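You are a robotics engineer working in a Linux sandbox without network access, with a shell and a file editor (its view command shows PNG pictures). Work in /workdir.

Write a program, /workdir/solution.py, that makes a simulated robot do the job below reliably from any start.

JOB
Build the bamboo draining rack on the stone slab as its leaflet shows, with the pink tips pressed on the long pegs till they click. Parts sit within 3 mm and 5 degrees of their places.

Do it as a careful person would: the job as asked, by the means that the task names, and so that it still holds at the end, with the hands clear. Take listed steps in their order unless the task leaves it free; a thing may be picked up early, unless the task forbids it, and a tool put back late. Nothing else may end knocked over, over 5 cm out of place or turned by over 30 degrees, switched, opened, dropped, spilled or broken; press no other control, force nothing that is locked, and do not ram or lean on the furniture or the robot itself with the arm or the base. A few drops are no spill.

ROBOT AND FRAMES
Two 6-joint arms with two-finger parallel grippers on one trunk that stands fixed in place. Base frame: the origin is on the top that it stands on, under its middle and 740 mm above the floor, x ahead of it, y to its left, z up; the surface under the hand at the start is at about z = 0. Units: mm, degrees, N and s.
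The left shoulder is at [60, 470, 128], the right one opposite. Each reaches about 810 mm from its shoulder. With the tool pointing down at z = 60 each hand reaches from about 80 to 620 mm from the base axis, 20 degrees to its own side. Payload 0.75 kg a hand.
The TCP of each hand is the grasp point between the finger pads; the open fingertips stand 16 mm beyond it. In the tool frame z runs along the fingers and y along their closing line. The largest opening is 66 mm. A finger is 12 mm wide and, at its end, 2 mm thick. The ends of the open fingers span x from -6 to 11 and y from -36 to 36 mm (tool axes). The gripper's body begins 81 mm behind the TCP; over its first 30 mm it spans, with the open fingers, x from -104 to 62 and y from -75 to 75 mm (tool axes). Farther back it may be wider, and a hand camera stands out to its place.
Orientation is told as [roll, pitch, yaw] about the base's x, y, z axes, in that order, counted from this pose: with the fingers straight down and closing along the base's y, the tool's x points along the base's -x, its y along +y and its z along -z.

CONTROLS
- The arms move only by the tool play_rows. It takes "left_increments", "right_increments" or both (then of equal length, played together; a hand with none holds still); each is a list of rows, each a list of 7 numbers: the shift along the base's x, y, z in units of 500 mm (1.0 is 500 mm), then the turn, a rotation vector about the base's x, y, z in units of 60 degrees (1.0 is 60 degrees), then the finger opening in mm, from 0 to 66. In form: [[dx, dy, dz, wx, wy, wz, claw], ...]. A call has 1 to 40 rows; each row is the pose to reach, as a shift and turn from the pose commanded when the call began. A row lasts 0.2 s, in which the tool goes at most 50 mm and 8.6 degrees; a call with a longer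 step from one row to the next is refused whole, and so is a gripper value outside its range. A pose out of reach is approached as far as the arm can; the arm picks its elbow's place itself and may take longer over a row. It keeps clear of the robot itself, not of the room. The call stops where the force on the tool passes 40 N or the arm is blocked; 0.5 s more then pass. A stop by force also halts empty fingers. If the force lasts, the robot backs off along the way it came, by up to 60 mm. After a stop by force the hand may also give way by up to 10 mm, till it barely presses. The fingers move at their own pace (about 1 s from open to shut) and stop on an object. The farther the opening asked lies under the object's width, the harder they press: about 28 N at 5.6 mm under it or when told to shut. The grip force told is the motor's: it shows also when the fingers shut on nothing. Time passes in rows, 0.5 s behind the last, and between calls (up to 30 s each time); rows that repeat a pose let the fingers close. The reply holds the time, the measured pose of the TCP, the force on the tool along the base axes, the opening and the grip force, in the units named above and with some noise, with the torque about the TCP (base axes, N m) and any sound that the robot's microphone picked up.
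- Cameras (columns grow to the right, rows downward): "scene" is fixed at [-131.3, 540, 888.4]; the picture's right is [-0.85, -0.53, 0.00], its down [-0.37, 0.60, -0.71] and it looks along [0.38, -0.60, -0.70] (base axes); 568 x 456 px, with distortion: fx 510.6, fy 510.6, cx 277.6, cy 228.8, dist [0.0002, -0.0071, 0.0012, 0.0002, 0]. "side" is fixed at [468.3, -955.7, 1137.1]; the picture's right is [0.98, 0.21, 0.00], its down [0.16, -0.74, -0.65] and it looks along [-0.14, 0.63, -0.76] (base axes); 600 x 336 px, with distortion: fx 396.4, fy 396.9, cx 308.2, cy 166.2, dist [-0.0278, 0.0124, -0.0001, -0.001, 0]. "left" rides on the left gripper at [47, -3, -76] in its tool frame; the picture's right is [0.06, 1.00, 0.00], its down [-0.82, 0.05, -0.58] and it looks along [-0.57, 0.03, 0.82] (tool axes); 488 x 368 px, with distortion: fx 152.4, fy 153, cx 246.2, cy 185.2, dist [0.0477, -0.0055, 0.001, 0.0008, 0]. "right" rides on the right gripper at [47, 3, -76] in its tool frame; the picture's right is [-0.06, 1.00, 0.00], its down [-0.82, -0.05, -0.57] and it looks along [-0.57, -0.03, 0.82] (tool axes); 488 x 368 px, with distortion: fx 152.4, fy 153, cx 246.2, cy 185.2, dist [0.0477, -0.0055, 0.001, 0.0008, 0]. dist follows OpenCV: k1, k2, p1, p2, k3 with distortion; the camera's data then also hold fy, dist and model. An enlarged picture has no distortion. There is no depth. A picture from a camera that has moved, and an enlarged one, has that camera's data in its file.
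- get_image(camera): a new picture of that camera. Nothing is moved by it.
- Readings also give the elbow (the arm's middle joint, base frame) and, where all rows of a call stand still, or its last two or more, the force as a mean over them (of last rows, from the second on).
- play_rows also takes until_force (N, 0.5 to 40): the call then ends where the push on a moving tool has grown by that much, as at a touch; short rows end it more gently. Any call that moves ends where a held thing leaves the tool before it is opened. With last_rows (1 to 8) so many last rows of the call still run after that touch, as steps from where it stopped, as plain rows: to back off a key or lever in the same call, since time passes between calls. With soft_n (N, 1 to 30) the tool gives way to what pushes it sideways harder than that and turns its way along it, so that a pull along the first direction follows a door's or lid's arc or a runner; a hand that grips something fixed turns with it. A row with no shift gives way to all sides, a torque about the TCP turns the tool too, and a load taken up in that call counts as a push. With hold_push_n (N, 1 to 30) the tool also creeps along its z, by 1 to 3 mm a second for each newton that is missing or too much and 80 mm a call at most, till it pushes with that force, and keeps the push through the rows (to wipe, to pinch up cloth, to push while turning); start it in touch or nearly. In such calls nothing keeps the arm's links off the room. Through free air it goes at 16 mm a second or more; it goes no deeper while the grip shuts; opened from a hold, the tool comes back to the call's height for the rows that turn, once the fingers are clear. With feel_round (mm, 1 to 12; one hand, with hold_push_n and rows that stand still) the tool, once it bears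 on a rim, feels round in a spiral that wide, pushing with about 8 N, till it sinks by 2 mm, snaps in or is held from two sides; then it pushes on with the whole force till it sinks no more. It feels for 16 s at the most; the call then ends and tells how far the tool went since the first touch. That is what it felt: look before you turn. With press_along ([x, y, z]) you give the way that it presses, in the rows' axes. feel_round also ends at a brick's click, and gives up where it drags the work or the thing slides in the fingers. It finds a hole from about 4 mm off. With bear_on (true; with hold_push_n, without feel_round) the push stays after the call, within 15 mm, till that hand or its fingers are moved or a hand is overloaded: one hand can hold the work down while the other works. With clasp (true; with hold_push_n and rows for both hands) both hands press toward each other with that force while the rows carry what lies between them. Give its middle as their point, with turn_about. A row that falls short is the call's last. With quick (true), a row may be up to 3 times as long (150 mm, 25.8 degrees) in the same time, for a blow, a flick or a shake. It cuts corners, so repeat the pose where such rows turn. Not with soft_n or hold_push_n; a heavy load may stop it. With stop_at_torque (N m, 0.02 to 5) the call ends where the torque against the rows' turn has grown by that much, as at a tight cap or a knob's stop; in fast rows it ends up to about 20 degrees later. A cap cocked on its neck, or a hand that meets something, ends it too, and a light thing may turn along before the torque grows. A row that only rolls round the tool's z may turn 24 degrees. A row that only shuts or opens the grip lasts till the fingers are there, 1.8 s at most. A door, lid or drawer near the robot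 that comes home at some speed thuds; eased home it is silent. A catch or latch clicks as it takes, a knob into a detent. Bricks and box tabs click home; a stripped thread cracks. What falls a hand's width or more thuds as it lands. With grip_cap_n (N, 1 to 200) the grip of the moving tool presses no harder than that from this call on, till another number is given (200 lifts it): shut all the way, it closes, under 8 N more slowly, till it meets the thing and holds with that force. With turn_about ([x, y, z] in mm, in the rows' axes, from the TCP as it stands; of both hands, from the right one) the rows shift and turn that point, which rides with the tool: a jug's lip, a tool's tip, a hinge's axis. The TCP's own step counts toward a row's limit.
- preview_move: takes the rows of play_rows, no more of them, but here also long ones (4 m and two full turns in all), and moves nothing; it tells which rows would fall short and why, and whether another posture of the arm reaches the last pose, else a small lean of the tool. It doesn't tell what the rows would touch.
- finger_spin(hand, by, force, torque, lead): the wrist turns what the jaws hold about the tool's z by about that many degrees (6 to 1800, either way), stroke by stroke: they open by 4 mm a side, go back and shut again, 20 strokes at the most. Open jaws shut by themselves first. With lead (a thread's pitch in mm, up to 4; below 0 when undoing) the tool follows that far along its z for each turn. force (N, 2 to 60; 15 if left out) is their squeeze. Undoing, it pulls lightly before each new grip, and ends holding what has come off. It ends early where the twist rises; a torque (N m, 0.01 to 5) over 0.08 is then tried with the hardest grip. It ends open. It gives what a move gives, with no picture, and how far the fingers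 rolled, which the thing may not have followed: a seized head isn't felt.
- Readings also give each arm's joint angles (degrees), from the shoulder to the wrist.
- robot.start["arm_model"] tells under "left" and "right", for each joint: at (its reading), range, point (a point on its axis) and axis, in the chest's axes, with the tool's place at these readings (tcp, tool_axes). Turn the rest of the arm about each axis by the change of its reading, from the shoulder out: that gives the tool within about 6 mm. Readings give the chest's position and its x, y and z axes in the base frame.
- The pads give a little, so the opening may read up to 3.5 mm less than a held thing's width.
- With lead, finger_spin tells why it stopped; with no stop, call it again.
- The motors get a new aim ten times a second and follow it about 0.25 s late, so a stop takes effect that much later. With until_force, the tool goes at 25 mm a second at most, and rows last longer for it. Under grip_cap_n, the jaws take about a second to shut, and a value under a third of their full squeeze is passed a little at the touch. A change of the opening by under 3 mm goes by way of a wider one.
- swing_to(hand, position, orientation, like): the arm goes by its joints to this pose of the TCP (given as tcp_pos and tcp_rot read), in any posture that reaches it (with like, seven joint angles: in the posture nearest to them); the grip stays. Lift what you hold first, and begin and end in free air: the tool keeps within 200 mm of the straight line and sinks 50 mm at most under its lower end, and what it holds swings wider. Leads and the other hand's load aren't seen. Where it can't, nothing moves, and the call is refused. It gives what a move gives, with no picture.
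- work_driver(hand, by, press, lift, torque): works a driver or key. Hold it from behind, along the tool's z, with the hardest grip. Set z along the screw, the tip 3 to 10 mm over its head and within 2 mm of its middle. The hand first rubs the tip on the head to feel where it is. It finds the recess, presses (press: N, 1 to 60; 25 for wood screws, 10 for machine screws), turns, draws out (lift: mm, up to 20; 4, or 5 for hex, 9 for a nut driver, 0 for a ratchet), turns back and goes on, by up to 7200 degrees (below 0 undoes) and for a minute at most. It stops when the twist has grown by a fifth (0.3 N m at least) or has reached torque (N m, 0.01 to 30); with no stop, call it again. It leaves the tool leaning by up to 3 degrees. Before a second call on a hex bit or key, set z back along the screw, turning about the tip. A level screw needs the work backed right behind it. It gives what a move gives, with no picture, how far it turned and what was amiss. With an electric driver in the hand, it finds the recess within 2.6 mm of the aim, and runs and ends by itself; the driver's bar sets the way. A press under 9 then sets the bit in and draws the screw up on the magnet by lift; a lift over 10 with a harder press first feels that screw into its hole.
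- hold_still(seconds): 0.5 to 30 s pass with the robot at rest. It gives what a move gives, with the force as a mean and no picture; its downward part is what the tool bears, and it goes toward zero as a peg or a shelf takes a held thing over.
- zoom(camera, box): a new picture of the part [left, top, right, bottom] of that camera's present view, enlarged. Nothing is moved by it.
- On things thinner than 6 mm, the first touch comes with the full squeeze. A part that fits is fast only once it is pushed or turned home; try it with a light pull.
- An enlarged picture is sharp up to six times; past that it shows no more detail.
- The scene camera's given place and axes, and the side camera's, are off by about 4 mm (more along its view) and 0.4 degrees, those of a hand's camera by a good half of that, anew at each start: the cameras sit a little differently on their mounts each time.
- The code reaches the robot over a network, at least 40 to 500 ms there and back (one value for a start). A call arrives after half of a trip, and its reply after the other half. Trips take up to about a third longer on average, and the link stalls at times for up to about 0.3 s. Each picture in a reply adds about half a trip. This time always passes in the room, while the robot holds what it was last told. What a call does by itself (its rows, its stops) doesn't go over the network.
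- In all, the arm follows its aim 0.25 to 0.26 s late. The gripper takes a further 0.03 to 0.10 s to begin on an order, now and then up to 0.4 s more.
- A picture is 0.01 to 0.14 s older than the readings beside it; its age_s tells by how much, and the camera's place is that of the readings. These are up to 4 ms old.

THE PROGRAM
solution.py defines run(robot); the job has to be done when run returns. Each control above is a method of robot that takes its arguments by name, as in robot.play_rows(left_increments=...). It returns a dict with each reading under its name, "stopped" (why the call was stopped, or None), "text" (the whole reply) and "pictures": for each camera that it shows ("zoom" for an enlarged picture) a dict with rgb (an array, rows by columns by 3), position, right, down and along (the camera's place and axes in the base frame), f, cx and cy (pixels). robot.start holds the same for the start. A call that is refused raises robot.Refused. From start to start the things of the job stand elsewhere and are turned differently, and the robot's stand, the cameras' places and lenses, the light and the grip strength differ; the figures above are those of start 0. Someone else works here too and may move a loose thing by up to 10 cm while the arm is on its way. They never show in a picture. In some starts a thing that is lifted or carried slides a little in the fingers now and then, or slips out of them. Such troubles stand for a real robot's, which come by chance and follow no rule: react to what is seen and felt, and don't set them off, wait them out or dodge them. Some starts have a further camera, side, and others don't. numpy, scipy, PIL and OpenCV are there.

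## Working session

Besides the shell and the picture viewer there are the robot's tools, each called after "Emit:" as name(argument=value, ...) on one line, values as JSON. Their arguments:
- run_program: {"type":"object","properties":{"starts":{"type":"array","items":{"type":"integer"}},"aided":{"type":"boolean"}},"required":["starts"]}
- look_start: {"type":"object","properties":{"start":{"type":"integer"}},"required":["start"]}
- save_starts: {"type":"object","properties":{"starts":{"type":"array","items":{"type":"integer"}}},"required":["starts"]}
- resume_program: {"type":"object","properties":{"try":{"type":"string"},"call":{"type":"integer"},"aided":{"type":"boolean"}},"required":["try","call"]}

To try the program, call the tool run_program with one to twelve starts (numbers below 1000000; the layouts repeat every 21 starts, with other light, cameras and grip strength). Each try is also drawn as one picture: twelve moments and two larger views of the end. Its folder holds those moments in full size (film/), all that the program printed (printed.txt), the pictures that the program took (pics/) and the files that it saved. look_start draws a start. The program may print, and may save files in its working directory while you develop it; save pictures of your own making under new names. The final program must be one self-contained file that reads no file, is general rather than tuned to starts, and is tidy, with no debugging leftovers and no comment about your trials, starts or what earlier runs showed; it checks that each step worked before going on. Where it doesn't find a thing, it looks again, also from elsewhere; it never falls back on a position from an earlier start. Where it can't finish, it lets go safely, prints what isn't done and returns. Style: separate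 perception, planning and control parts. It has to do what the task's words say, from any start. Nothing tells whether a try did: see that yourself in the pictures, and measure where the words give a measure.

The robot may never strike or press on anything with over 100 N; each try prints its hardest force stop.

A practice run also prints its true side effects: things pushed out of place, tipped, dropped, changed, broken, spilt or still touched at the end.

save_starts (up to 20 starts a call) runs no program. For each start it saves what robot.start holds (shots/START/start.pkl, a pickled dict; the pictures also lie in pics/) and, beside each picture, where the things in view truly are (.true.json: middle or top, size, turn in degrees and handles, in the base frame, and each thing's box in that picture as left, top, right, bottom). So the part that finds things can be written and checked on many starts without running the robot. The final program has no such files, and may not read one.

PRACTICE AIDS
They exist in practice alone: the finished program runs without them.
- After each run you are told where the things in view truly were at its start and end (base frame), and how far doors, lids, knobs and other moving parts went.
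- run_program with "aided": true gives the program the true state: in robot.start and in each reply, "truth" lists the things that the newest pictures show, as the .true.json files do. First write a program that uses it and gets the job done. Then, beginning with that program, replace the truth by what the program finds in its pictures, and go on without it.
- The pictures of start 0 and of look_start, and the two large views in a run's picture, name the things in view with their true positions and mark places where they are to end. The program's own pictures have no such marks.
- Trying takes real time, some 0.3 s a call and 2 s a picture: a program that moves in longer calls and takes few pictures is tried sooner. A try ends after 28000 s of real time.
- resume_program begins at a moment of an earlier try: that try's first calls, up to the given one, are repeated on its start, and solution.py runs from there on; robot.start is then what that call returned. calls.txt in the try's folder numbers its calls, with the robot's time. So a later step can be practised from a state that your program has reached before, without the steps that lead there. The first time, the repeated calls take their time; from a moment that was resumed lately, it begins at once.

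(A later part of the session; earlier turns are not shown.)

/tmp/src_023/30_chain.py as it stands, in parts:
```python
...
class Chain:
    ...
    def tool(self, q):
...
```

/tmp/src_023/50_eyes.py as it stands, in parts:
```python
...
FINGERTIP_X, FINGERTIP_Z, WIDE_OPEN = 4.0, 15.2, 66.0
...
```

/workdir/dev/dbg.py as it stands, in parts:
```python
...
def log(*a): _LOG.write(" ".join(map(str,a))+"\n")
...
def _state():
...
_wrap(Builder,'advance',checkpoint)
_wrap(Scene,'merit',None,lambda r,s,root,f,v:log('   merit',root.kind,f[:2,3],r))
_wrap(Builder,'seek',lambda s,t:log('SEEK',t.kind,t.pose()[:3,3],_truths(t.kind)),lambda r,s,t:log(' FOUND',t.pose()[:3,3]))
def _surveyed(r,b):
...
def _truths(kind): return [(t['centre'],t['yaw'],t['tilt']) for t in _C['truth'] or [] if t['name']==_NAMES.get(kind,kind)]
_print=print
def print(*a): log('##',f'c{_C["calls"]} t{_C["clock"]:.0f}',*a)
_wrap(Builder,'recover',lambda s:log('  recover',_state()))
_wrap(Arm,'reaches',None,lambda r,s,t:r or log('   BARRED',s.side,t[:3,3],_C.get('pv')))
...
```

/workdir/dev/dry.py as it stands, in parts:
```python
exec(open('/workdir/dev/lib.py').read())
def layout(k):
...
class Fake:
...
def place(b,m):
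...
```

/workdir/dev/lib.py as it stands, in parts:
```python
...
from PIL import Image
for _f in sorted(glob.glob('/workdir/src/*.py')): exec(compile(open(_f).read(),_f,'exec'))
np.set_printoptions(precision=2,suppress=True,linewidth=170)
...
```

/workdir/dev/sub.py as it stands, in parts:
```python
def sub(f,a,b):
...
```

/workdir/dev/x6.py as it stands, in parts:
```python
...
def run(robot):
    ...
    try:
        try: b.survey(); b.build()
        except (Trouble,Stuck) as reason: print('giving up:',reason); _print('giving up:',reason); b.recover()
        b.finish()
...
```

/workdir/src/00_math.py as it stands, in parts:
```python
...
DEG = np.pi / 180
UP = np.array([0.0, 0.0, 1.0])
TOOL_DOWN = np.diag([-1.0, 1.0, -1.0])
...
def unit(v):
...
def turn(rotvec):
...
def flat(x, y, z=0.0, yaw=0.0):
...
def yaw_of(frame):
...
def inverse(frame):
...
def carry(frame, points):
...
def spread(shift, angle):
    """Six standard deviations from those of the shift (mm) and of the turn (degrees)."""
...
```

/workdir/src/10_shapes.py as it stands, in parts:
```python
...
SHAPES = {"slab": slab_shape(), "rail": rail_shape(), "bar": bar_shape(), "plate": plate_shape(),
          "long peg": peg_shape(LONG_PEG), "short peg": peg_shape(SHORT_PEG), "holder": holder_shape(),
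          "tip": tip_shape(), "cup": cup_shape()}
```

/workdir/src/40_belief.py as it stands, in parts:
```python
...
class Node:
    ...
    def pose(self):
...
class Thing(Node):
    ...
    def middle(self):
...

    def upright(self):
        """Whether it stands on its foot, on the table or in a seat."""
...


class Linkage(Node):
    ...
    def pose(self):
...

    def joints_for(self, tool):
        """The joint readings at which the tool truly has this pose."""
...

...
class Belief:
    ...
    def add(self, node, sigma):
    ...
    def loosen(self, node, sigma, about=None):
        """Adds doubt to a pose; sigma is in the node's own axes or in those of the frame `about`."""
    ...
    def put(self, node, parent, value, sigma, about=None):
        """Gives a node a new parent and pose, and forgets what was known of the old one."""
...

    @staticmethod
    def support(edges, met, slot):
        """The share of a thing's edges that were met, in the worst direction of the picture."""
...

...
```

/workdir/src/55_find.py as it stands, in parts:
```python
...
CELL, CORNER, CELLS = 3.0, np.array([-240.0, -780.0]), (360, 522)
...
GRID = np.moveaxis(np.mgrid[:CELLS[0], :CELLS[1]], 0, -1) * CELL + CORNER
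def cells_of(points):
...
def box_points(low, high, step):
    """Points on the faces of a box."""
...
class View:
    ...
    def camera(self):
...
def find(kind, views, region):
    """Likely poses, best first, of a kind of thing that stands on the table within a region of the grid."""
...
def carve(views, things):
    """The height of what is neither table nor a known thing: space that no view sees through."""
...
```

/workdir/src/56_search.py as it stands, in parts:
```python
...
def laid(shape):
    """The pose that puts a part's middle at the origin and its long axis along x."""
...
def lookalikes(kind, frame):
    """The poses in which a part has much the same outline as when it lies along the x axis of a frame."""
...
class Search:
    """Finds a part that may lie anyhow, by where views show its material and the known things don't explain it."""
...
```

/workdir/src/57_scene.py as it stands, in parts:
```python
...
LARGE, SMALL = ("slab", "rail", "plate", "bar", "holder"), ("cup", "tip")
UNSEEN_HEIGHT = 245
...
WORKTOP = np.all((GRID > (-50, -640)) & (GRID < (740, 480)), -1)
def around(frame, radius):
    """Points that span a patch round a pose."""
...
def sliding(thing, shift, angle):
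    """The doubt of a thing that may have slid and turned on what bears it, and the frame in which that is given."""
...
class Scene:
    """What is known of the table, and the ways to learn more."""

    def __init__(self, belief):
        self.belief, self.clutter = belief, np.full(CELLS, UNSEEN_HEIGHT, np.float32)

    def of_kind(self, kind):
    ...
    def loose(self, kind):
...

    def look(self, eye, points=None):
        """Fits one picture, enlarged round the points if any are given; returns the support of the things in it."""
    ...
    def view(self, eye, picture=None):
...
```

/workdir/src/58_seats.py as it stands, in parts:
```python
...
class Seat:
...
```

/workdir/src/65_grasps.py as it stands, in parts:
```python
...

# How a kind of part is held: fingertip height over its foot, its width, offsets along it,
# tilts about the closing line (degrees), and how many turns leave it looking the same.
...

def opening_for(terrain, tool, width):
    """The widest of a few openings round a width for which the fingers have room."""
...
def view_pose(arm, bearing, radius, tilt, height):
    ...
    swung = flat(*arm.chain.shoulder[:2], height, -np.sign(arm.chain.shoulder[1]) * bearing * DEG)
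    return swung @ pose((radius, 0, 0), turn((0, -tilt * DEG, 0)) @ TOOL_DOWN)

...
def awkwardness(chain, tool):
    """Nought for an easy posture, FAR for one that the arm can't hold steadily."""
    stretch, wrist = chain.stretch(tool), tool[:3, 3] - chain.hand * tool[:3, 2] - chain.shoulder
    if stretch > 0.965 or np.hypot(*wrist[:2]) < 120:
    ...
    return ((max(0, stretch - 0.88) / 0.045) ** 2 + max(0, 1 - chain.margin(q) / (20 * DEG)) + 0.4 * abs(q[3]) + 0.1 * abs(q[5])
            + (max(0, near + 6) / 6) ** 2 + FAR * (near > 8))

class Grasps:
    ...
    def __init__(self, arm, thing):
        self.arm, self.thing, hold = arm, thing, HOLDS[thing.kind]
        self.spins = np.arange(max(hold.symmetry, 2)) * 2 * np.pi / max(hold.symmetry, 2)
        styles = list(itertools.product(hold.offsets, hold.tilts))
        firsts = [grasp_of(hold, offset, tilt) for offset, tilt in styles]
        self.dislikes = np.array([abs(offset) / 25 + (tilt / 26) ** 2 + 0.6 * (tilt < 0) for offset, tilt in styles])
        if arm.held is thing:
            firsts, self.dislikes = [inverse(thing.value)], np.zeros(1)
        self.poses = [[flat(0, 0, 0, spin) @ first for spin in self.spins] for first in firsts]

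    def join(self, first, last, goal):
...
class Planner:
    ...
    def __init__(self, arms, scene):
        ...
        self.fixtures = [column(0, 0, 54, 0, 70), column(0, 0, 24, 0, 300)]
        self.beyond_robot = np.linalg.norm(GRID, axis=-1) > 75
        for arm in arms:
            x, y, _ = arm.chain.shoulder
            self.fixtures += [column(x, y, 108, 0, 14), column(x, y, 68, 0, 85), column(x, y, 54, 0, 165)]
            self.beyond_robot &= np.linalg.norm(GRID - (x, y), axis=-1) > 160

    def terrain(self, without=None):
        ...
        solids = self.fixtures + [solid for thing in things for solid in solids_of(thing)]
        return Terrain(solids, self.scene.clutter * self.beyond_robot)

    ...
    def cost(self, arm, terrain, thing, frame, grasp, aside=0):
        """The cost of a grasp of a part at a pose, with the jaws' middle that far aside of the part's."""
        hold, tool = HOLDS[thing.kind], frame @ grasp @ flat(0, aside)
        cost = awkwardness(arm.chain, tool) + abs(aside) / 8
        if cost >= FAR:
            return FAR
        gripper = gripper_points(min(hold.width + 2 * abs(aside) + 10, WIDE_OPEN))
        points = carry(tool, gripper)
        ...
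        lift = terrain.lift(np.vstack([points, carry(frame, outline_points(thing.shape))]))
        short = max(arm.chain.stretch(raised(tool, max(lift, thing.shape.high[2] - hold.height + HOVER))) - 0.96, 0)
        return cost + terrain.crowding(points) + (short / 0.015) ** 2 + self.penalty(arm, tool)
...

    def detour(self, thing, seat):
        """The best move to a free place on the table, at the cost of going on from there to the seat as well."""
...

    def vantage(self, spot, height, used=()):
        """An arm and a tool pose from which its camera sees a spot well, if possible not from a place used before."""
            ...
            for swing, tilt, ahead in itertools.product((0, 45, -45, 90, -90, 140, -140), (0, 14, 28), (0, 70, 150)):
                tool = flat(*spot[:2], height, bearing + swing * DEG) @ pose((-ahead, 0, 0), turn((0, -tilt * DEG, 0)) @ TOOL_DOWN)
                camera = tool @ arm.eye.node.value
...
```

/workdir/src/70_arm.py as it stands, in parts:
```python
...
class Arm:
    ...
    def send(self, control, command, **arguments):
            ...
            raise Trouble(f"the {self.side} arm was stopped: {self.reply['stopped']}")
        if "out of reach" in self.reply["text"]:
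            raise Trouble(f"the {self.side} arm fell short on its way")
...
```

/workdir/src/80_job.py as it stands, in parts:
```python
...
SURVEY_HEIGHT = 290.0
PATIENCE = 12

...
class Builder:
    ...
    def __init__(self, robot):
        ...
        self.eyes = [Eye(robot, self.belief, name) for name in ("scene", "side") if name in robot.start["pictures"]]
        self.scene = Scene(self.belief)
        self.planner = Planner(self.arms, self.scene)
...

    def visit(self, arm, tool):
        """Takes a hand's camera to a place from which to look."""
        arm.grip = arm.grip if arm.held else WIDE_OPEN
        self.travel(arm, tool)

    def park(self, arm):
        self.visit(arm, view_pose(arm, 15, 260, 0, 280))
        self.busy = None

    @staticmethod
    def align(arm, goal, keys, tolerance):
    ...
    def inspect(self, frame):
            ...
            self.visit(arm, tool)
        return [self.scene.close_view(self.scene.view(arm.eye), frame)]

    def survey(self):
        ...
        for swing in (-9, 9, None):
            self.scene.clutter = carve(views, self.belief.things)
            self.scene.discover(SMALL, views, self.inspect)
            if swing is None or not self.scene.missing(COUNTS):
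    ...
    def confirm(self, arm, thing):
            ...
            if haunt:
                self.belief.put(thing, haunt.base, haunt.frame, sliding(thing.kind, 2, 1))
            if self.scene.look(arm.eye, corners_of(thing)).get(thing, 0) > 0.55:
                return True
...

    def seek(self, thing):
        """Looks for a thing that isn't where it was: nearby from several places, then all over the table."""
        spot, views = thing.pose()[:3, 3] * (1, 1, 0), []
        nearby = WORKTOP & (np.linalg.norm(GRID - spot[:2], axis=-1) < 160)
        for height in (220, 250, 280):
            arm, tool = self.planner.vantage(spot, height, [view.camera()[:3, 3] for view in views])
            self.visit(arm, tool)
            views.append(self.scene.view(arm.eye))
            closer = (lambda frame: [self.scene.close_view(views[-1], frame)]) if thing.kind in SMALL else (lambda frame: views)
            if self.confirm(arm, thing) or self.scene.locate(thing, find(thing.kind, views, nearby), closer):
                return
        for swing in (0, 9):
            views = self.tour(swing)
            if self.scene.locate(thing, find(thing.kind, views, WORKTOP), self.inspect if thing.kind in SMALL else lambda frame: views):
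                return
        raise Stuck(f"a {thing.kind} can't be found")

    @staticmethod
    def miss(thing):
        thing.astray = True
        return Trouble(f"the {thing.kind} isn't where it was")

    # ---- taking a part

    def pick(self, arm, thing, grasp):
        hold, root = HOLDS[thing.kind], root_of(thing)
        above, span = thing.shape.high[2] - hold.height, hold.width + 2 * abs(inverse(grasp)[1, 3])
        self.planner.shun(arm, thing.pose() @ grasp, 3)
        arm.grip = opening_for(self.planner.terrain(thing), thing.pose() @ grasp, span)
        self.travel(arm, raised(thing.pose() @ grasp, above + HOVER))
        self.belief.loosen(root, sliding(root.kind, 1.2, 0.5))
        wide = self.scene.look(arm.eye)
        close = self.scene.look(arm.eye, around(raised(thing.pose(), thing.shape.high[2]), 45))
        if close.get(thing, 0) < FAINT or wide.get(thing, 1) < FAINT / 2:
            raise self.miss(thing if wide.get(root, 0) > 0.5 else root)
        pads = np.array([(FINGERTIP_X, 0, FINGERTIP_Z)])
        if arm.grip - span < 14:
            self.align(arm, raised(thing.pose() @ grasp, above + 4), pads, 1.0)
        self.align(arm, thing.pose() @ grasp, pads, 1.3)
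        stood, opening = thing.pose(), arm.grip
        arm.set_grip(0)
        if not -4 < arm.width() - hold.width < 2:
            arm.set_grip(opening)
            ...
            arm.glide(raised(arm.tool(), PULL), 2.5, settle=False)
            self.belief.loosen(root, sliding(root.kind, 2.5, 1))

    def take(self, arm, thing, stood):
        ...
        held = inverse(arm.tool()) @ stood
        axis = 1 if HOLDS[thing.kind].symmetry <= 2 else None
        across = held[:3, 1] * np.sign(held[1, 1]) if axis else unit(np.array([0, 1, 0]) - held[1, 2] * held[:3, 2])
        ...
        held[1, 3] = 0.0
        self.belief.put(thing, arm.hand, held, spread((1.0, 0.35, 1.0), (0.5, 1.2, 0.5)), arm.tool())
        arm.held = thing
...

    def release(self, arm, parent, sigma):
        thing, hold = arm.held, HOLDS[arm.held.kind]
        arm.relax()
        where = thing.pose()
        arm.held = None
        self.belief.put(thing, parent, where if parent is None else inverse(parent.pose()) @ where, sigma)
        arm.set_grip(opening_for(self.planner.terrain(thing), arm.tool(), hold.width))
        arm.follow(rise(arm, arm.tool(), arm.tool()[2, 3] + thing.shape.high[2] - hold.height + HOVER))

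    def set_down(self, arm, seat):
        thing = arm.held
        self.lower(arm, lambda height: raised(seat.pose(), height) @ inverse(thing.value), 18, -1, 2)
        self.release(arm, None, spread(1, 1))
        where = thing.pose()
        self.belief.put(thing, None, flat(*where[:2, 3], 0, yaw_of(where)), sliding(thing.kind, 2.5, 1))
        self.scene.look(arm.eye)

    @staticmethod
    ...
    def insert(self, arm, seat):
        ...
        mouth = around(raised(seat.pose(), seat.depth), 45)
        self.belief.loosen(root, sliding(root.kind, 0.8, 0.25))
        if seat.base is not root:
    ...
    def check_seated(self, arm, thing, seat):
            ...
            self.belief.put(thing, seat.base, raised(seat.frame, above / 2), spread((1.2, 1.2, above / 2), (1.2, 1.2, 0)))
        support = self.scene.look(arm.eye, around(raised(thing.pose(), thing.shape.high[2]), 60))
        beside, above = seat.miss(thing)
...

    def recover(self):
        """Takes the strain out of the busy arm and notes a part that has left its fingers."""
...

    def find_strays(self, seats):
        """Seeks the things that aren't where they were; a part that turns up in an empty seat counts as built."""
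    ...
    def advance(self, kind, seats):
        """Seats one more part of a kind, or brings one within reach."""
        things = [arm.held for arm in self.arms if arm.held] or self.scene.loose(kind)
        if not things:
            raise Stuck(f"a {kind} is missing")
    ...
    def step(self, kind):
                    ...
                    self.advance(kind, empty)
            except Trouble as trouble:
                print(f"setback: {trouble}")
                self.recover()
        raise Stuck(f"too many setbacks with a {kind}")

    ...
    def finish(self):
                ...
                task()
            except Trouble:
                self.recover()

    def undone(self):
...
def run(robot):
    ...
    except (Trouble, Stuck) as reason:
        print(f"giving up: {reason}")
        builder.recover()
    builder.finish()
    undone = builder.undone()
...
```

```bash
cd /workdir; cp -r src /tmp/src_before_recovery; cat dev/sub.py; cat > /tmp/e1.py <<'EOF'
import sys; sys.path.insert(0,'/workdir/dev')
from sub import sub
S='/workdir/src/'
# ---- scene
sub(S+'57_scene.py','''    def __init__(self, belief):
        self.belief, self.clutter = belief, np.full(CELLS, UNSEEN_HEIGHT, np.float32)
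''','''    def __init__(self, belief, shoulders):
        self.belief, self.beyond_robot = belief, np.linalg.norm(GRID, axis=-1) > 75
        for shoulder in shoulders:
            self.beyond_robot &= np.linalg.norm(GRID - shoulder[:2], axis=-1) > 160
        self.clutter = np.float32(UNSEEN_HEIGHT) * self.beyond_robot

    def map_clutter(self, views):
        self.clutter = carve(views, self.belief.things) * self.beyond_robot
''')
# ---- grasps
f=S+'65_grasps.py'
s=open(f).read()
a=s.index('# How a kind of part is held'); b=s.index('def opening_for')
s=s[:a]+'''# How an upright part is held: fingertip height over its foot, offsets along it, tilts about the closing line (degrees),
# and how many turns leave it looking the same; then the places along its length at which a fallen one is held.
Hold = namedtuple("Hold", "height offsets tilts symmetry stations")
HOLDS = {"rail": Hold(5, (18,), (0, 15, -15), 1, (18, 50, -22)),
         "bar": Hold(5, (0, 16, -16, 32, -32), (0, 15, 30, -15), 2, (0, 28, -28)),
         "plate": Hold(3.5, (0,), (0, 15, 30, -15), 2, (0, 25, -25)),
         "long peg": Hold(92, (0,), (0, 12, 24, 34), 24, (65, 95, 40)),
         "short peg": Hold(54, (0,), (0, 12, 24, 34), 24, (45, 62, 20)),
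         "tip": Hold(4, (0,), (0, 9, 18, 27, 36, -12, -22, -32, -40), 24, (8,)),
         "cup": Hold(78, (0,), (0, 12, 24, 34), 24, (60, 80))}
FINGERTIP = np.array([FINGERTIP_X, 0, FINGERTIP_Z])
ASIDES = (10, -10, 19, -19)
EASY, RISKY, FAR = 9.0, 45.0, 1e3
HOVER, PULL = 25.0, 26.0

# A way to move a part: the arm, the tool's pose in the part's frame, the seat and the part's spin in it.
Move = namedtuple("Move", "cost arm thing grasp seat spin")


def leaning(tilt):
    """The tool's rotation when tilted from straight down about its closing line, by degrees."""
    return turn((0, -tilt * DEG, 0)) @ TOOL_DOWN


@cache
def upright_styles(kind):
    """Tool poses in the frame of a part that stands on its foot, each with a dislike."""
    hold = HOLDS[kind]
    return [(pose((offset, 0, hold.height), leaning(tilt)) @ pose(-FINGERTIP), abs(offset) / 25 + (tilt / 26) ** 2 + 0.6 * (tilt < 0))
            for offset in hold.offsets for tilt in hold.tilts]


@cache
def fallen_styles(kind):
    """Tool poses from all sides in the frame of a part, where it clears the gripper's body, each with a dislike."""
    shape, styles = SHAPES[kind], []
    rolls = (0, 90, 270) if kind in ("rail", "bar") else (0,)
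    for (rank, station), tilt, roll in itertools.product(enumerate(HOLDS[kind].stations), range(-170, 181, 10), rolls):
        centre = (0, 0, station) if shape.round else (station, 0, shape.middle[2])
        grasp = pose(centre, turn((roll * DEG, 0, 0)) @ leaning(tilt)) @ pose(UP * shape.size.min() / 4 - FINGERTIP)
        if np.all(np.any(np.abs(carry(grasp, BODY_POINTS) - shape.middle) > shape.size / 2 + 5, 1)):
            styles.append((grasp, rank + (tilt / 60) ** 2 + 2 * (tilt < 0)))
    return styles


def tipped(shape):
    """The pose in which a round part lies on the table, and any other stands on its end."""
    return pose(UP * shape.size[0] / 2, turn((0, 90 * DEG, 0))) @ pose(-shape.middle)


def girth(shape, grasp):
    """A part's width between the pads."""
    return shape.size[np.argmax(np.abs(grasp[:3, 1]))]


def overhang(shape, frame, grasp):
    """How far a part at a pose rises above the fingertips that hold it."""
    return carry(frame, outline_points(shape))[:, 2].max() - carry(frame @ grasp, FINGERTIP)[2]


'''+s[b:]
open(f,'w').write(s)
sub(f,'return swung @ pose((radius, 0, 0), turn((0, -tilt * DEG, 0)) @ TOOL_DOWN)','return swung @ pose((radius, 0, 0), leaning(tilt))')
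sub(f,'pose((-ahead, 0, 0), turn((0, -tilt * DEG, 0)) @ TOOL_DOWN)','pose((-ahead, 0, 0), leaning(tilt))')
sub(f,'''    stretch, wrist = chain.stretch(tool), tool''','''    if tool[2, 2] > -0.4 or abs(tool[2, 1]) > 0.6:
        return FAR
    stretch, wrist = chain.stretch(tool), tool''')
sub(f,'''            + (max(0, near + 6) / 6) ** 2 + FAR * (near > 8))''','''            + 20 * tool[2, 1] ** 2 + (max(0, near + 6) / 6) ** 2 + FAR * (near > 8))''')
sub(f,'''        self.arm, self.thing, hold = arm, thing, HOLDS[thing.kind]
        self.spins = np.arange(max(hold.symmetry, 2)) * 2 * np.pi / max(hold.symmetry, 2)
        styles = list(itertools.product(hold.offsets, hold.tilts))
        firsts = [grasp_of(hold, offset, tilt) for offset, tilt in styles]
        self.dislikes = np.array([abs(offset) / 25 + (tilt / 26) ** 2 + 0.6 * (tilt < 0) for offset, tilt in styles])
        if arm.held is thing:
            firsts, self.dislikes = [inverse(thing.value)], np.zeros(1)
        self.poses = [[flat(0, 0, 0, spin) @ first for spin in self.spins] for first in firsts]
''','''        self.arm, self.thing, count = arm, thing, max(HOLDS[thing.kind].symmetry, 2)
        self.spins = np.arange(count) * 2 * np.pi / count
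        styles = upright_styles(thing.kind) if thing.upright() else fallen_styles(thing.kind)
        if arm.held is thing:
            styles = [(inverse(thing.value), 0)]
        self.dislikes = np.array([dislike for _, dislike in styles])
        self.poses = [[flat(0, 0, 0, spin) @ grasp for spin in self.spins] for grasp, _ in styles]
''')
sub(f,'''        self.beyond_robot = np.linalg.norm(GRID, axis=-1) > 75
''','')
sub(f,'''            self.beyond_robot &= np.linalg.norm(GRID - (x, y), axis=-1) > 160
''','')
sub(f,'self.scene.clutter * self.beyond_robot','self.scene.clutter')
sub(f,'''        hold, tool = HOLDS[thing.kind], frame @ grasp @ flat(0, aside)
''','''        tool = frame @ grasp @ pose((0, aside, 0))
''')
sub(f,'min(hold.width + 2 * abs(aside) + 10, WIDE_OPEN)','min(girth(thing.shape, grasp) + 2 * abs(aside) + 10, WIDE_OPEN)')
sub(f,'max(lift, thing.shape.high[2] - hold.height + HOVER)','max(lift, overhang(thing.shape, frame, grasp) + HOVER)')
s=open(f).read()
a=s.index('    def detour('); b=s.index('    def vantage(')
s=s[:a]+'''    def detour(self, thing, seat, rest):
        """The best move to a free place on the table, to rest there in a given way, at the cost of going on to the seat as well."""
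        terrain, outline = self.terrain(thing), outline_points(thing.shape)
        givers = [Grasps(arm, thing) for arm in self.able(thing)]
        takers = [Grasps(arm, Thing(thing.kind, rest)) for arm in self.arms]
        giver, first = min(((grasps, self.first_costs(grasps, terrain)) for grasps in givers), key=lambda pair: pair[1].min())
        taker, last = min(((grasps, self.costs(grasps, terrain, seat.pose())) for grasps in takers), key=lambda pair: pair[1].min())
        shoulders = np.array([grasps.arm.chain.shoulder[:2] for grasps in (giver, taker)])
        spots = np.mgrid[90:560:20, -440:441:20].reshape(2, -1).T
        spots = spots[np.argsort(np.abs(np.linalg.norm(spots[:, None] - shoulders, axis=2) - 380).max(1))]
        yaws = np.arange(0, 360 / min(HOLDS[thing.kind].symmetry, 12) if taker.thing.upright() else 360, 30) * DEG
        frames = (flat(x, y, 0, yaw) @ rest for x, y in spots[:400] for yaw in yaws)
        options = [Move(FAR, *[None] * 5)]
        for frame in itertools.islice((frame for frame in frames if terrain.depths(carry(frame, outline))[-2] < 1), 30):
            move = giver.join(first, self.costs(giver, terrain, frame), Seat(thing.kind, None, frame, 0))
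            onward = taker.join(self.costs(taker, terrain, frame), last, seat)
            options.append(move._replace(cost=move.cost + onward.cost + 1.5 * (terrain.depths(carry(frame, outline))[-1] > 1)))
        return min(options, key=lambda move: move.cost)

    def next_move(self, things, seats):
        """A move to the seat that has the fewest easy ones, or by way of the table if it has none."""
        options, fell = self.moves(things, seats), things[0].fell
        easy = [0 if fell else sum(move.cost < EASY for move in moves) for moves in options]
        index = min(range(len(seats)), key=lambda i: (easy[i] == 0, easy[i], -options[i][0].cost * (1 if easy[i] else -1)))
        move = options[index][0]
        if move.cost < EASY:
            return move
        rests = [np.eye(4)] * (not move.thing.kind.endswith("peg")) + [tipped(move.thing.shape)] * fell
        detours = [self.detour(thing, seats[index], rest) for thing in things for rest in rests]
        return min([move] + detours, key=lambda option: option.cost + 5 * (option is not move))

'''+s[b:]
open(f,'w').write(s)
EOF
python3 /tmp/e1.py; cat src/30_chain.py; cat dev/dry.py
```

```text
def sub(f,a,b):
    f='/workdir/'+f; s=open(f).read(); assert s.count(a)==1,(f,a,s.count(a)); open(f,'w').write(s.replace(a,b))

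# ======================================================================== kinematics

class Chain:
    """One arm as waist, shoulder, elbow and a three-joint wrist, sized from the robot's arm model."""

    END = turn((0, -np.pi / 2, 0)) @ TOOL_DOWN

    def __init__(self, model, chest):
        joints = [i for i, (low, high) in enumerate(model["range"]) if high > low]
        points = np.array(model["point"], float)[joints] + chest
        tool = pose(np.array(model["tcp"]) + chest, Rotation.from_matrix(np.array(model["tool_axes"]).T).as_matrix())
        self.shoulder = points[1]
        self.upper, self.fore = np.linalg.norm(points[2] - points[1]), np.linalg.norm(points[4] - points[2])
        self.hand = np.linalg.norm(tool[:3, 3] - points[4])
        here = self.joints(tool)
        signs = np.sign(np.sum(self.twists(here)[3:].T * np.array(model["axis"])[joints], 1))
        travel = (np.array(model["range"])[joints] - np.array(model["at"])[joints, None]) * DEG
        self.limits = np.sort(here[:, None] + signs[:, None] * travel, 1)

    def stretch(self, tool):
        """Distance of the wrist from the shoulder, as a share of the straight arm."""
        return np.linalg.norm(tool[:3, 3] - self.hand * tool[:3, 2] - self.shoulder) / (self.upper + self.fore)

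    def within_reach(self, tool):
        """The pose itself, or one drawn in level toward the shoulder till the arm is a little bent."""
        wrist = tool[:3, 3] - self.hand * tool[:3, 2] - self.shoulder
        most = np.sqrt(max((0.98 * (self.upper + self.fore)) ** 2 - wrist[2] ** 2, 1))
        return pose(np.r_[wrist[:2] * min(most / np.hypot(*wrist[:2]) - 1, 0), 0]) @ tool

    def joints(self, tool):
        """Elbow-up joint angles for a pose; beyond reach, those of the straight arm."""
        wrist = tool[:3, 3] - self.hand * tool[:3, 2] - self.shoulder
        waist, span = np.arctan2(wrist[1], wrist[0]), np.linalg.norm(wrist)
        bend = np.arccos(np.clip((span ** 2 - self.upper ** 2 - self.fore ** 2) / (2 * self.upper * self.fore), -1, 1))
        dip = -np.arcsin(wrist[2] / span) - np.arctan2(self.fore * np.sin(bend), self.upper + self.fore * np.cos(bend))
        m = (turn(UP * waist) @ turn((0, dip + bend, 0))).T @ tool[:3, :3] @ self.END.T
        return np.array([waist, dip, bend, np.arctan2(m[1, 0], -m[2, 0]), np.arccos(np.clip(m[0, 0], -1, 1)),
                         np.arctan2(m[0, 1], m[0, 2])])

    def links(self, q):
        """The six joint axes, a point on each, and the tool's pose."""
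        waist = turn(UP * q[0])
        upper = waist @ turn((0, q[1], 0))
        fore = upper @ turn((0, q[2], 0))
        rolled = fore @ turn((q[3], 0, 0))
        bent = rolled @ turn((0, q[4], 0))
        elbow = self.shoulder + self.upper * upper[:, 0]
        wrist = elbow + self.fore * fore[:, 0]
        axes = np.array([UP, waist[:, 1], waist[:, 1], fore[:, 0], rolled[:, 1], bent[:, 0]])
        points = np.array([self.shoulder, self.shoulder, elbow, wrist, wrist, wrist])
        return axes, points, pose(wrist + self.hand * bent[:, 0], bent @ turn((q[5], 0, 0)) @ self.END)

    def tool(self, q):
        return self.links(q)[2]

    def twists(self, q):
        """The tool's motion about the base's origin for each joint, as columns."""
        axes, points, _ = self.links(q)
        return np.c_[np.cross(points, axes), axes].T

    def weights(self, q):
        """The torque (N m) that the links' rough weights put on each joint."""
        axes, points, tool = self.links(q)
        middles = (points[1:4] + np.vstack([points[2:4], tool[:3, 3]])) / 2
        moments = np.cross(middles - points[:, None], -UP) * np.array([0.008, 0.007, 0.009])[:, None]
        beyond = np.arange(3) >= np.array([0, 0, 1, 2, 2, 2])[:, None]
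        return np.einsum("jl,jlc,jc->j", beyond, moments, axes)

    def margin(self, q):
        return np.min(np.minimum(q - self.limits[:, 0], self.limits[:, 1] - q))

exec(open('/workdir/dev/lib.py').read())
def layout(k):
    f=f'/workdir/dev/cache/{k}.pkl'
    if not os.path.exists(f):
        Vs=[]; st={}
        def each(B,arm,pic):
            sc=st.setdefault('s',Scene(B)); v=sc.view(arm.eye,pic); Vs.append(v); sc.discover(LARGE,[v])
        B,arms,cal=replay(k,each); sc=st['s']; sc.review(Vs)
        for kind in SMALL:
            for fr in find(kind,Vs,WORKTOP)[:COUNTS[kind]]: B.add(Thing(kind,fr),spread([2,2,.01],.01))
        eyes=[Eye(arms['right'].robot,B,n) for n in ('scene','side') if n in arms['right'].robot.start['pictures']]
        H=carve(Vs+[sc.view(e,e.wide) for e in eyes],B.things)
        pickle.dump(([(t.kind,t.value,B.things.index(t.parent) if t.parent else None) for t in B.things],H),open(f,'wb'))
    return pickle.load(open(f,'rb'))
class Fake:
    class Refused(Exception): pass
    def __init__(s,k):
        s.start=pickle.load(open(f'/workdir/shots/{k}/start.pkl','rb')); s.cmd={a:reading(s.start,a) for a in('left','right')}; s.w={'left':66,'right':66}; s.rows=0; s.calls=0; s.worst=[]
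    def reply(s):
        r={'stopped':None,'text':''}; s.calls+=1
        for a in s.b.arms:
            q=a.chain.joints(s.cmd[a.side]); T=a.chain.tool(q+0.14*DEG*a.chain.weights(q))
            r.update({a.side+'_tcp_pos':T[:3,3],a.side+'_tcp_rot':Rotation.from_matrix(T[:3,:3]@TOOL_DOWN).as_euler('xyz',degrees=True),a.side+'_grip_width':s.w[a.side],a.side+'_joint angles':[0]*7,a.side+'_wrist_force':[0,0,0]})
            if a.held and a.held.kind=='tip': r['text']='snap'
        return r
    def play_rows(s,**k):
        (n,rows),=k.items(); side=n.split('_')[0]; c=s.cmd[side]; last=c; arm=[a for a in s.b.arms if a.side==side][0]; assert len(rows)<=40
        for r in rows:
            T=pose(c[:3,3]+np.array(r[:3])*500,turn(np.array(r[3:6])*60*DEG)@c[:3,:3]); d=to_twist(inverse(last)@T); last=T
            if np.linalg.norm(d[:3])>50 or np.linalg.norm(d[3:])>8.6*DEG: raise s.Refused(str(d))
            q=arm.chain.joints(T)
            if arm.chain.stretch(T)>.99 or arm.chain.margin(q)<0 or abs(q[4])<8*DEG or intrusion(arm.chain,T)>9: s.worst.append(f'{s.tag}:i{intrusion(arm.chain,T):.0f} s{arm.chain.stretch(T):.3f} m{arm.chain.margin(q)/DEG:.0f} w{q[4]/DEG:.0f}')
        s.cmd[side]=T; s.rows+=len(rows); s.w[side]=rows[-1][6] or s.width-1; return s.reply()
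    def swing_to(s,hand,position,orientation,like): s.cmd[hand]=reading({'a_tcp_pos':position,'a_tcp_rot':orientation},'a'); return s.reply()
    def preview_move(s,**k): assert len(list(k.values())[0])<=40; return {}
Scene.look=lambda s,eye,points=None:{t:.9 for t in s.belief.things}
Builder.sight_held=lambda s,a,p,sl:(.9,{t:.9 for t in s.belief.things})
_pick,_place,_route=Builder.pick,Builder.place,route
def pick(b,a,t,g):
    r.width=HOLDS[t.kind].width; r.tag=t.kind; _pick(b,a,t,g)
    if abs(inverse(g)[1,3])>1: out.append(f'[{inverse(g)[1,3]:.0f}]')
def place(b,m):
    out.append(f'{m.thing.kind[0] if m.thing.kind!=place.k else ""}{":" if m.thing.kind!=place.k else ""}{m.arm.side[0]}{"~"*(m.seat.base is None)}{m.cost:.0f}t{np.arccos(-m.grasp[2,2])/DEG:.0f}'); place.k=m.thing.kind; _place(b,m)
def route(arm,terrain,points,goal):
    ts=_route(arm,terrain,points,goal); d=[terrain.depths(carry(t,points))[0] for t in ts]; top=max(t[2,3] for t in ts)
    bad=[x for x,t in zip(d,ts) if x>-3 and min(np.linalg.norm(t[:2,3]-e[:2,3]) for e in (ts[0],goal))>3]
    if bad: r.worst.append(f'{r.tag}:hit{max(bad):.0f}')
    return ts
Builder.pick,Builder.place=pick,place
for k in map(int,sys.argv[1:]):
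    r=Fake(k); b=r.b=Builder(r); B=b.belief; things,b.scene.clutter=layout(k); out=[]; place.k=None; t0=time.time()
    for kind,v,p in things: B.add(Thing(kind,v,None if p is None else B.things[p]),spread(1,1))
    b.build(); b.finish()
    print(k,' '.join(out),f'{time.time()-t0:.0f}s rows{r.rows} calls{r.calls}',r.worst[:4])Traceback (most recent call last):
  File "/tmp/e1.py", line 5, in <module>
    sub(S+'57_scene.py','''    def __init__(self, belief):
    ~~~^^^^^^^^^^^^^^^^^^^^^^^^^^^^^^^^^^^^^^^^^^^^^^^^^^^
            self.belief, self.clutter = belief, np.full(CELLS, UNSEEN_HEIGHT, np.float32)
            ^^^^^^^^^^^^^^^^^^^^^^^^^^^^^^^^^^^^^^^^^^^^^^^^^^^^^^^^^^^^^^^^^^^^^^^^^^^^^
    ...<7 lines>...
            self.clutter = carve(views, self.belief.things) * self.beyond_robot
            ^^^^^^^^^^^^^^^^^^^^^^^^^^^^^^^^^^^^^^^^^^^^^^^^^^^^^^^^^^^^^^^^^^^
    ''')
    ^^^^
  File "/workdir/dev/sub.py", line 2, in sub
    f='/workdir/'+f; s=open(f).read(); assert s.count(a)==1,(f,a,s.count(a)); open(f,'w').write(s.replace(a,b))
                       ~~~~^^^
FileNotFoundError: [Errno 2] No such file or directory: '/workdir//workdir/src/57_scene.py'
```

```bash
cd /workdir; cat > dev/sub.py <<'EOF'
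import os
def sub(f,a,b):
    f=os.path.join('/workdir',f); s=open(f).read(); assert s.count(a)==1,(f,a,s.count(a)); open(f,'w').write(s.replace(a,b))
def between(f,a,b,new):
    f=os.path.join('/workdir',f); s=open(f).read(); i=s.index(a); j=s.index(b,i); open(f,'w').write(s[:i]+new+s[j:])
EOF
python3 /tmp/e1.py; cat > /tmp/e2.py <<'EOF'
import sys; sys.path.insert(0,'/workdir/dev')
from sub import *
f='src/80_job.py'
sub(f,'self.scene = Scene(self.belief)','self.scene = Scene(self.belief, [arm.chain.shoulder for arm in self.arms])')
between(f,'    def visit(','    def park(','''    def visit(self, arm, tool):
        """Takes a hand's camera to a place from which to look, or as near to it as the arm gets."""
        arm.grip = arm.grip if arm.held else WIDE_OPEN
        try:
            self.travel(arm, tool)
        except Trouble as trouble:
            self.planner.shun(arm, tool, 10)
            self.recover(trouble)

''')
sub(f,'return [self.scene.close_view(self.scene.view(arm.eye), frame)]','return [self.scene.close_view(self.scene.view(arm.eye), frame[:3, 3] + 50 * UP, 45)]')
sub(f,'''            self.scene.clutter = carve(views, self.belief.things)
            self.scene.discover(SMALL''','''            self.scene.map_clutter(views)
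            self.scene.discover(SMALL''')
sub(f,'self.scene.clutter = carve(views, self.belief.things)','self.scene.map_clutter(views)')
sub(f,'''                self.belief.put(thing, haunt.base, haunt.frame, sliding(thing.kind, 2, 1))
''','''                self.scene.lay(thing, haunt.base, haunt.frame, 2, 1)
''')
between(f,'    def seek(','    @staticmethod\n    def miss','''    def seek(self, thing):
        """Looks for a thing that isn't where it was: nearby from several places, then all over the table."""
        spot, views, search = thing.middle() * (1, 1, 0), [], Search(self.belief, thing)
        region = WORKTOP & (np.linalg.norm(GRID - spot[:2], axis=-1) < 200)
        for attempt in range(LOOKS):
            if attempt == LOOKS // 2:
                views, search, region = self.tour(), Search(self.belief, thing), WORKTOP
            else:
                arm, tool = self.planner.vantage(spot, 220 + 25 * (attempt % 3), [view.camera()[:3, 3] for view in views[-4:]])
                self.visit(arm, tool)
                views.append(self.scene.view(arm.eye))
                if attempt < 3 and self.confirm(arm, thing):
                    return
            if not thing.fell and self.scene.locate(thing, find(thing.kind, views, region),
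                                                    self.inspect if thing.kind in SMALL else lambda frame: views):
                return
            frames = search.frames(views, region & (self.scene.clutter < 15)) if thing.kind in HOLDS else []
            if frames and attempt != LOOKS // 2:
                views.append(self.scene.close_view(views[-1], frames[0][:3, 3], min(thing.shape.size.max() / 2 + 12, 70)))
            if frames:
                spot = frames[0][:3, 3] * (1, 1, 0)
            if attempt > 1 and any(self.scene.adopt(thing, lookalikes(thing.kind, frame), views, True) for frame in frames[:2]):
                thing.fell = True
                return
        raise Stuck(f"a {thing.kind} can't be found")

''')
sub(f,'PATIENCE = 12','PATIENCE, LOOKS = 12, 11')
sub(f,'''        hold, root = HOLDS[thing.kind], root_of(thing)
        above, span = thing.shape.high[2] - hold.height, hold.width + 2 * abs(inverse(grasp)[1, 3])
''','''        root, width, above = root_of(thing), girth(thing.shape, grasp), overhang(thing.shape, thing.pose(), grasp)
        span = width + 2 * abs(carry(inverse(grasp), thing.shape.middle)[1])
''')
sub(f,'self.belief.loosen(root, sliding(root.kind, 1.2, 0.5))','self.belief.loosen(root, *sliding(root, 1.2, 0.5))')
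sub(f,'close = self.scene.look(arm.eye, around(raised(thing.pose(), thing.shape.high[2]), 45))','close = self.scene.look(arm.eye, around(pose(thing.top()), 45))')
sub(f,'''        pads = np.array([(FINGERTIP_X, 0, FINGERTIP_Z)])
''','')
sub(f,'above + 4), pads, 1.0)','above + 4), FINGERTIP[None], 1.0)')
sub(f,'thing.pose() @ grasp, pads, 1.3)','thing.pose() @ grasp, FINGERTIP[None], 1.3)')
sub(f,'if not -4 < arm.width() - hold.width < 2:','if not -4 < arm.width() - width < 2:')
sub(f,'self.belief.loosen(root, sliding(root.kind, 2.5, 1))','self.belief.loosen(root, *sliding(root, 2.5, 1))')
between(f,'        axis = 1 if HOLDS','        self.belief.put(thing, arm.hand','''        axis = held[:3, np.argmax(np.abs(held[1, :3]))]
        across = unit(np.array([0, 1, 0]) - held[1, 2] * held[:3, 2]) if thing.shape.round else axis * np.sign(axis[1])
        held[:3, :3] = turn(np.cross(across, (0, 1, 0))) @ held[:3, :3]
        held[1, 3] -= carry(held, thing.shape.middle)[1]
''')
between(f,'    def release(','    @staticmethod\n    def lower','''    def release(self, arm, parent, sigma):
        thing = arm.held
        arm.relax()
        where, grasp, arm.held = thing.pose(), inverse(thing.value), None
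        self.belief.put(thing, parent, where if parent is None else inverse(parent.pose()) @ where, sigma)
        arm.set_grip(opening_for(self.planner.terrain(thing), arm.tool(), girth(thing.shape, grasp)))
        arm.follow(rise(arm, arm.tool(), arm.tool()[2, 3] + overhang(thing.shape, where, grasp) + HOVER))

    def set_down(self, arm, seat):
        thing = arm.held
        self.lower(arm, lambda height: raised(seat.pose(), height) @ inverse(thing.value), 18, -1, 2)
        self.release(arm, None, spread(1, 1))
        rest = flat(0, 0, 0, yaw_of(thing.pose() @ inverse(seat.pose()))) @ seat.pose()
        self.scene.lay(thing, None, flat(*(thing.middle() - carry(rest, thing.shape.middle))[:2]) @ rest, 2.5, 1)
        self.scene.look(arm.eye)

''')
sub(f,'self.belief.loosen(root, sliding(root.kind, 0.8, 0.25))','self.belief.loosen(root, *sliding(root, 0.8, 0.25))')
sub(f,'around(raised(thing.pose(), thing.shape.high[2]), 60)','around(pose(thing.top()), 60)')
between(f,'    def recover(','    def find_strays','''    def recover(self, trouble):
        """Takes the strain out of the busy arm and notes a part that has left its fingers."""
        print(f"setback: {trouble}")
        arm = self.busy
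        if arm is None:
            return
        if arm.lost_hold():
            thing, where, arm.held = arm.held, arm.held.pose(), None
            thing.astray = thing.fell = True
            self.scene.lay(thing, None, flat(*carry(where, thing.shape.middle)[:2], 0, yaw_of(where)), 1, 1)
        with suppress(Trouble):
            arm.anchor(arm.linkage.q)

''')
sub(f,'''        things = [arm.held for arm in self.arms if arm.held] or self.scene.loose(kind)
''','''        loose = self.scene.loose(kind)
        things = [arm.held for arm in self.arms if arm.held] or [thing for thing in loose if thing.fell][:1] or loose
''')
sub(f,'''                print(f"setback: {trouble}")
                self.recover()
''','''                self.recover(trouble)
''')
sub(f,'''            except Trouble:
                self.recover()
''','''            except Trouble as trouble:
                self.recover(trouble)
''')
sub(f,'''        print(f"giving up: {reason}")
        builder.recover()
''','''        builder.recover(f"{reason}; giving up")
''')
sub('src/70_arm.py','''    def joints_for(self, tool):''','''    def lost_hold(self):
        return self.held is not None and self.width() < girth(self.held.shape, inverse(self.held.value)) - 5

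    def joints_for(self, tool):''')
sub('src/70_arm.py','''        if "out of reach" in''','''        if self.lost_hold():
            raise Trouble(f"the {self.held.kind} has slipped out of the fingers")
        if "out of reach" in''')
sub('src/40_belief.py','''    def upright(self):''','''    def top(self):
        """The point over its middle that is as high as the thing reaches."""
        return self.middle() + UP * (np.abs(self.pose()[2, :3]) @ self.shape.size) / 2

    def upright(self):''')
sub('src/57_scene.py','''    def look(self, eye''','''    def lay(self, thing, parent, frame, shift, angle):
        """Puts a thing at a pose from which it may have slid by about a shift and turned by about an angle."""
        self.belief.put(thing, parent, frame, np.zeros(6))
        self.belief.loosen(thing, *sliding(thing, shift, angle))

    def look(self, eye''')
sub('dev/dbg.py',"lambda r,s,root,f,v:log('   merit',root.kind,f[:2,3],r)","lambda r,s,root,f,v,fl:log('   merit',root.kind,root.middle(),root.pose()[2,:3] if fl else '',r)")
sub('dev/dbg.py',"lambda s:log('  recover',_state())","lambda s,t:log('  recover',_state())")
sub('dev/dbg.py',"log(' FOUND',t.pose()[:3,3])","log(' FOUND',t.middle(),t.pose()[2,:3],_truths(t.kind))")
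sub('dev/x6.py',"print('giving up:',reason); _print('giving up:',reason); b.recover()","_print('giving up:',reason); b.recover(f'giving up {reason}')")
sub('dev/dry.py',"r.width=HOLDS[t.kind].width","r.width=girth(t.shape,g)")
sub('dev/dry.py',"r=Fake(k); b=r.b=Builder(r); B=b.belief; things,b.scene.clutter=layout(k);","r=Fake(k); b=r.b=Builder(r); B=b.belief; things,H=layout(k); b.scene.clutter=H*b.scene.beyond_robot;")
sub('dev/dry.py',"Scene(B))","Scene(B,[]))")
EOF
python3 /tmp/e2.py; cat dev/lib.py | head -30; python3 -m pyflakes <(cat src/*.py) 2>&1 | head; python3 dev/dry.py 3
```

```text
import os; os.environ['OMP_NUM_THREADS']='1'; os.environ['OPENBLAS_NUM_THREADS']='1'
import sys,json,glob,pickle,time,numpy as np,cv2
from PIL import Image
for _f in sorted(glob.glob('/workdir/src/*.py')): exec(compile(open(_f).read(),_f,'exec'))
np.set_printoptions(precision=2,suppress=True,linewidth=170)
def rd(r,side): return pose(r[side+'_tcp_pos'],Rotation.from_euler('xyz',r[side+'_tcp_rot'],degrees=True).as_matrix()@TOOL_DOWN)
def sheet(ims,cols,f='/tmp/m.png'):
    h=max(i.shape[0] for i in ims);w=max(i.shape[1] for i in ims)
    W=np.zeros((h*((len(ims)+cols-1)//cols),w*cols,3),np.uint8)
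    for j,i in enumerate(ims): W[j//cols*h:j//cols*h+i.shape[0],j%cols*w:j%cols*w+i.shape[1]]=i
    Image.fromarray(W).save(f)
def plot(series,f='/tmp/m.png',w=1500,h=150):
    ims=[]
    for name,ys in series:
        ys=[np.asarray(y,float) for y in ys]; lo=min(np.nanmin(y) for y in ys); hi=max(np.nanmax(y) for y in ys)+1e-9
        im=np.full((h,w,3),255,np.uint8); cv2.rectangle(im,(0,0),(w-1,h-1),(0,0,0))
        Y=lambda v:int(h-8-(v-lo)/(hi-lo)*(h-16))
        if lo<0<hi: cv2.line(im,(0,Y(0)),(w,Y(0)),(200,200,200))
        for y,c in zip(ys,[(0,0,255),(255,0,0),(0,160,0),(200,0,200),(0,170,170),(120,120,0)]):
            pts=[(int(10+i*(w-20)/max(1,len(y)-1)),Y(v)) for i,v in enumerate(y) if np.isfinite(v)]
            for a,b in zip(pts,pts[1:]): cv2.line(im,a,b,c,1,cv2.LINE_AA)
            for a in pts: cv2.circle(im,a,2,c,-1)
        cv2.putText(im,f'{name} [{lo:.2f},{hi:.2f}]',(4,14),0,.5,(0,0,0)); ims.append(im)
    sheet(ims,1,f)
def truth(k):
    th={}
    for f in glob.glob(f'/workdir/shots/{k}/pics/*.true.json'):
        for t in json.load(open(f))['things']: th[(t['name'],tuple(t['centre']))]=t
    return truth_of(th.values())
def truth_of(things):
python3.13: No module named pyflakes
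3 r:r2t15 r2t0 b:r0t0 r2t15 l5t30 r3t15 p:l~0t0 r0t0 l:r0t0 r0t0 r0t0 r0t0 t:r1t0 r1t9 r4t9 r8t40 s:r0t12 r0t12 r0t0 r0t0 c:r0t12 27s rows3110 calls367 []
```

```bash
cd /workdir; cat > dev/dryfall.py <<'EOF'
import sys; args=sys.argv[1:]; sys.argv[1:]=[]
exec(open('/workdir/dev/dry.py').read())
k=int(args[0]); rng=np.random.default_rng(k); kinds=[a.replace('_',' ') for a in args[1:]] or list(STEPS)
r=Fake(k); b=r.b=Builder(r); B=b.belief; things,H=layout(k); b.scene.clutter=H*b.scene.beyond_robot; r.tag=''
for kind,v,p in things: B.add(Thing(kind,v,None if p is None else B.things[p]),spread(1,1))
for kind in STEPS:
    seats=seats_for(kind,b.scene)
    for n,seat in enumerate(seats):
        t=b.scene.loose(kind)[0]
        if kind in kinds and n<2:
            terr=b.planner.terrain(t)
            while True:
                xy=rng.uniform((150,-400),(520,100)); fr=flat(*xy,0,rng.uniform(-3.14,3.14))
                roll=[90,180][n] if kind=='bar' else [90,270][n] if kind=='rail' else 0
                T=fr@pose(rotation=turn((roll*DEG,0,0)))@laid(t.shape); T=raised(T,-carry(T,box_points(t.shape.middle-t.shape.size/2,t.shape.middle+t.shape.size/2,1e3))[:,2].min())
                if terr.grown[3][cells_of(carry(T,outline_points(t.shape)))].max()<1: break
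            b.scene.lay(t,None,T,1,1); t.fell=True; out=[]; place.k=None; t0=time.time(); r.worst=[]
            for i in range(5):
                try: b.advance(kind,[s for s in seats if s.part is None])
                except Trouble as e: out.append(str(e)); break
                if t.built: break
            print(kind,roll,xy.round(),round(yaw_of(fr)/DEG),' '.join(out),f'{time.time()-t0:.0f}s',r.worst[:3],flush=True)
            if not t.built: b.fix(t,[s for s in seats if s.part is None][0],0)
        else: b.fix(t,[s for s in seats if s.part is None][0],0)
EOF
(python3 dev/dryfall.py 3 > /tmp/o1 2>&1 &  python3 dev/dryfall.py 5 > /tmp/o2 2>&1; wait); cat /tmp/o1 /tmp/o2
```

```text
rail 90 [ 390. -100.] -92 [12] r:r~4t90 r1t30 6s []
rail 270 [ 412. -118.] 91 [-12] r:r~3t90 r1t30 6s []
bar 90 [ 390. -143.] 1 [10] b:r~3t90 r1t40 12s []
bar 180 [ 423. -191.] 117 b:r~9t140 r3t50 12s []
plate 0 [185.  54.] -49 p:r0t0 1s []
long peg 0 [ 406. -250.] -47 l:r~4t90 r1t50 25s []
long peg 0 [316. -21.] 19 l:l6t60 5s []
tip 0 [172. -18.] -32 t:r10t60 23s []
tip 0 [219.  99.] -39 t:l3t50 3s []
short peg 0 [359.  35.] 128 s:l3t60 6s []
short peg 0 [ 330. -117.] 109 s:r6t50 5s []
cup 0 [207.  66.] 131 c:l2t50 2s []
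rail 90 [ 466. -369.] 84 [12] r:r~6t90 r1t40 6s []
rail 270 [ 452. -243.] -87 [-12] r:r~3t90 r1t30 6s ['rail:hit5']
bar 90 [ 494. -337.] 67 [-10] b:r~3t90 r2t50 12s []
bar 180 [ 424. -262.] 99 b:r~9t150 r2t50 12s []
plate 0 [199.  84.] 9 p:r2t15 1s []
long peg 0 [170.  24.] 74 l:l2t50 5s []
long peg 0 [469.  99.] 69 l:l9t60 19s []
tip 0 [312.  93.] -70 t:l~11t90 l3t50 22s []
tip 0 [475.  76.] 134 t:l5t60 3s []
short peg 0 [ 473. -396.] -29 s:r~4t90 r2t50 30s []
short peg 0 [ 443. -351.] -2 s:r2t60 4s []
cup 0 [280.  91.] -179 c:r4t40 2s []
```

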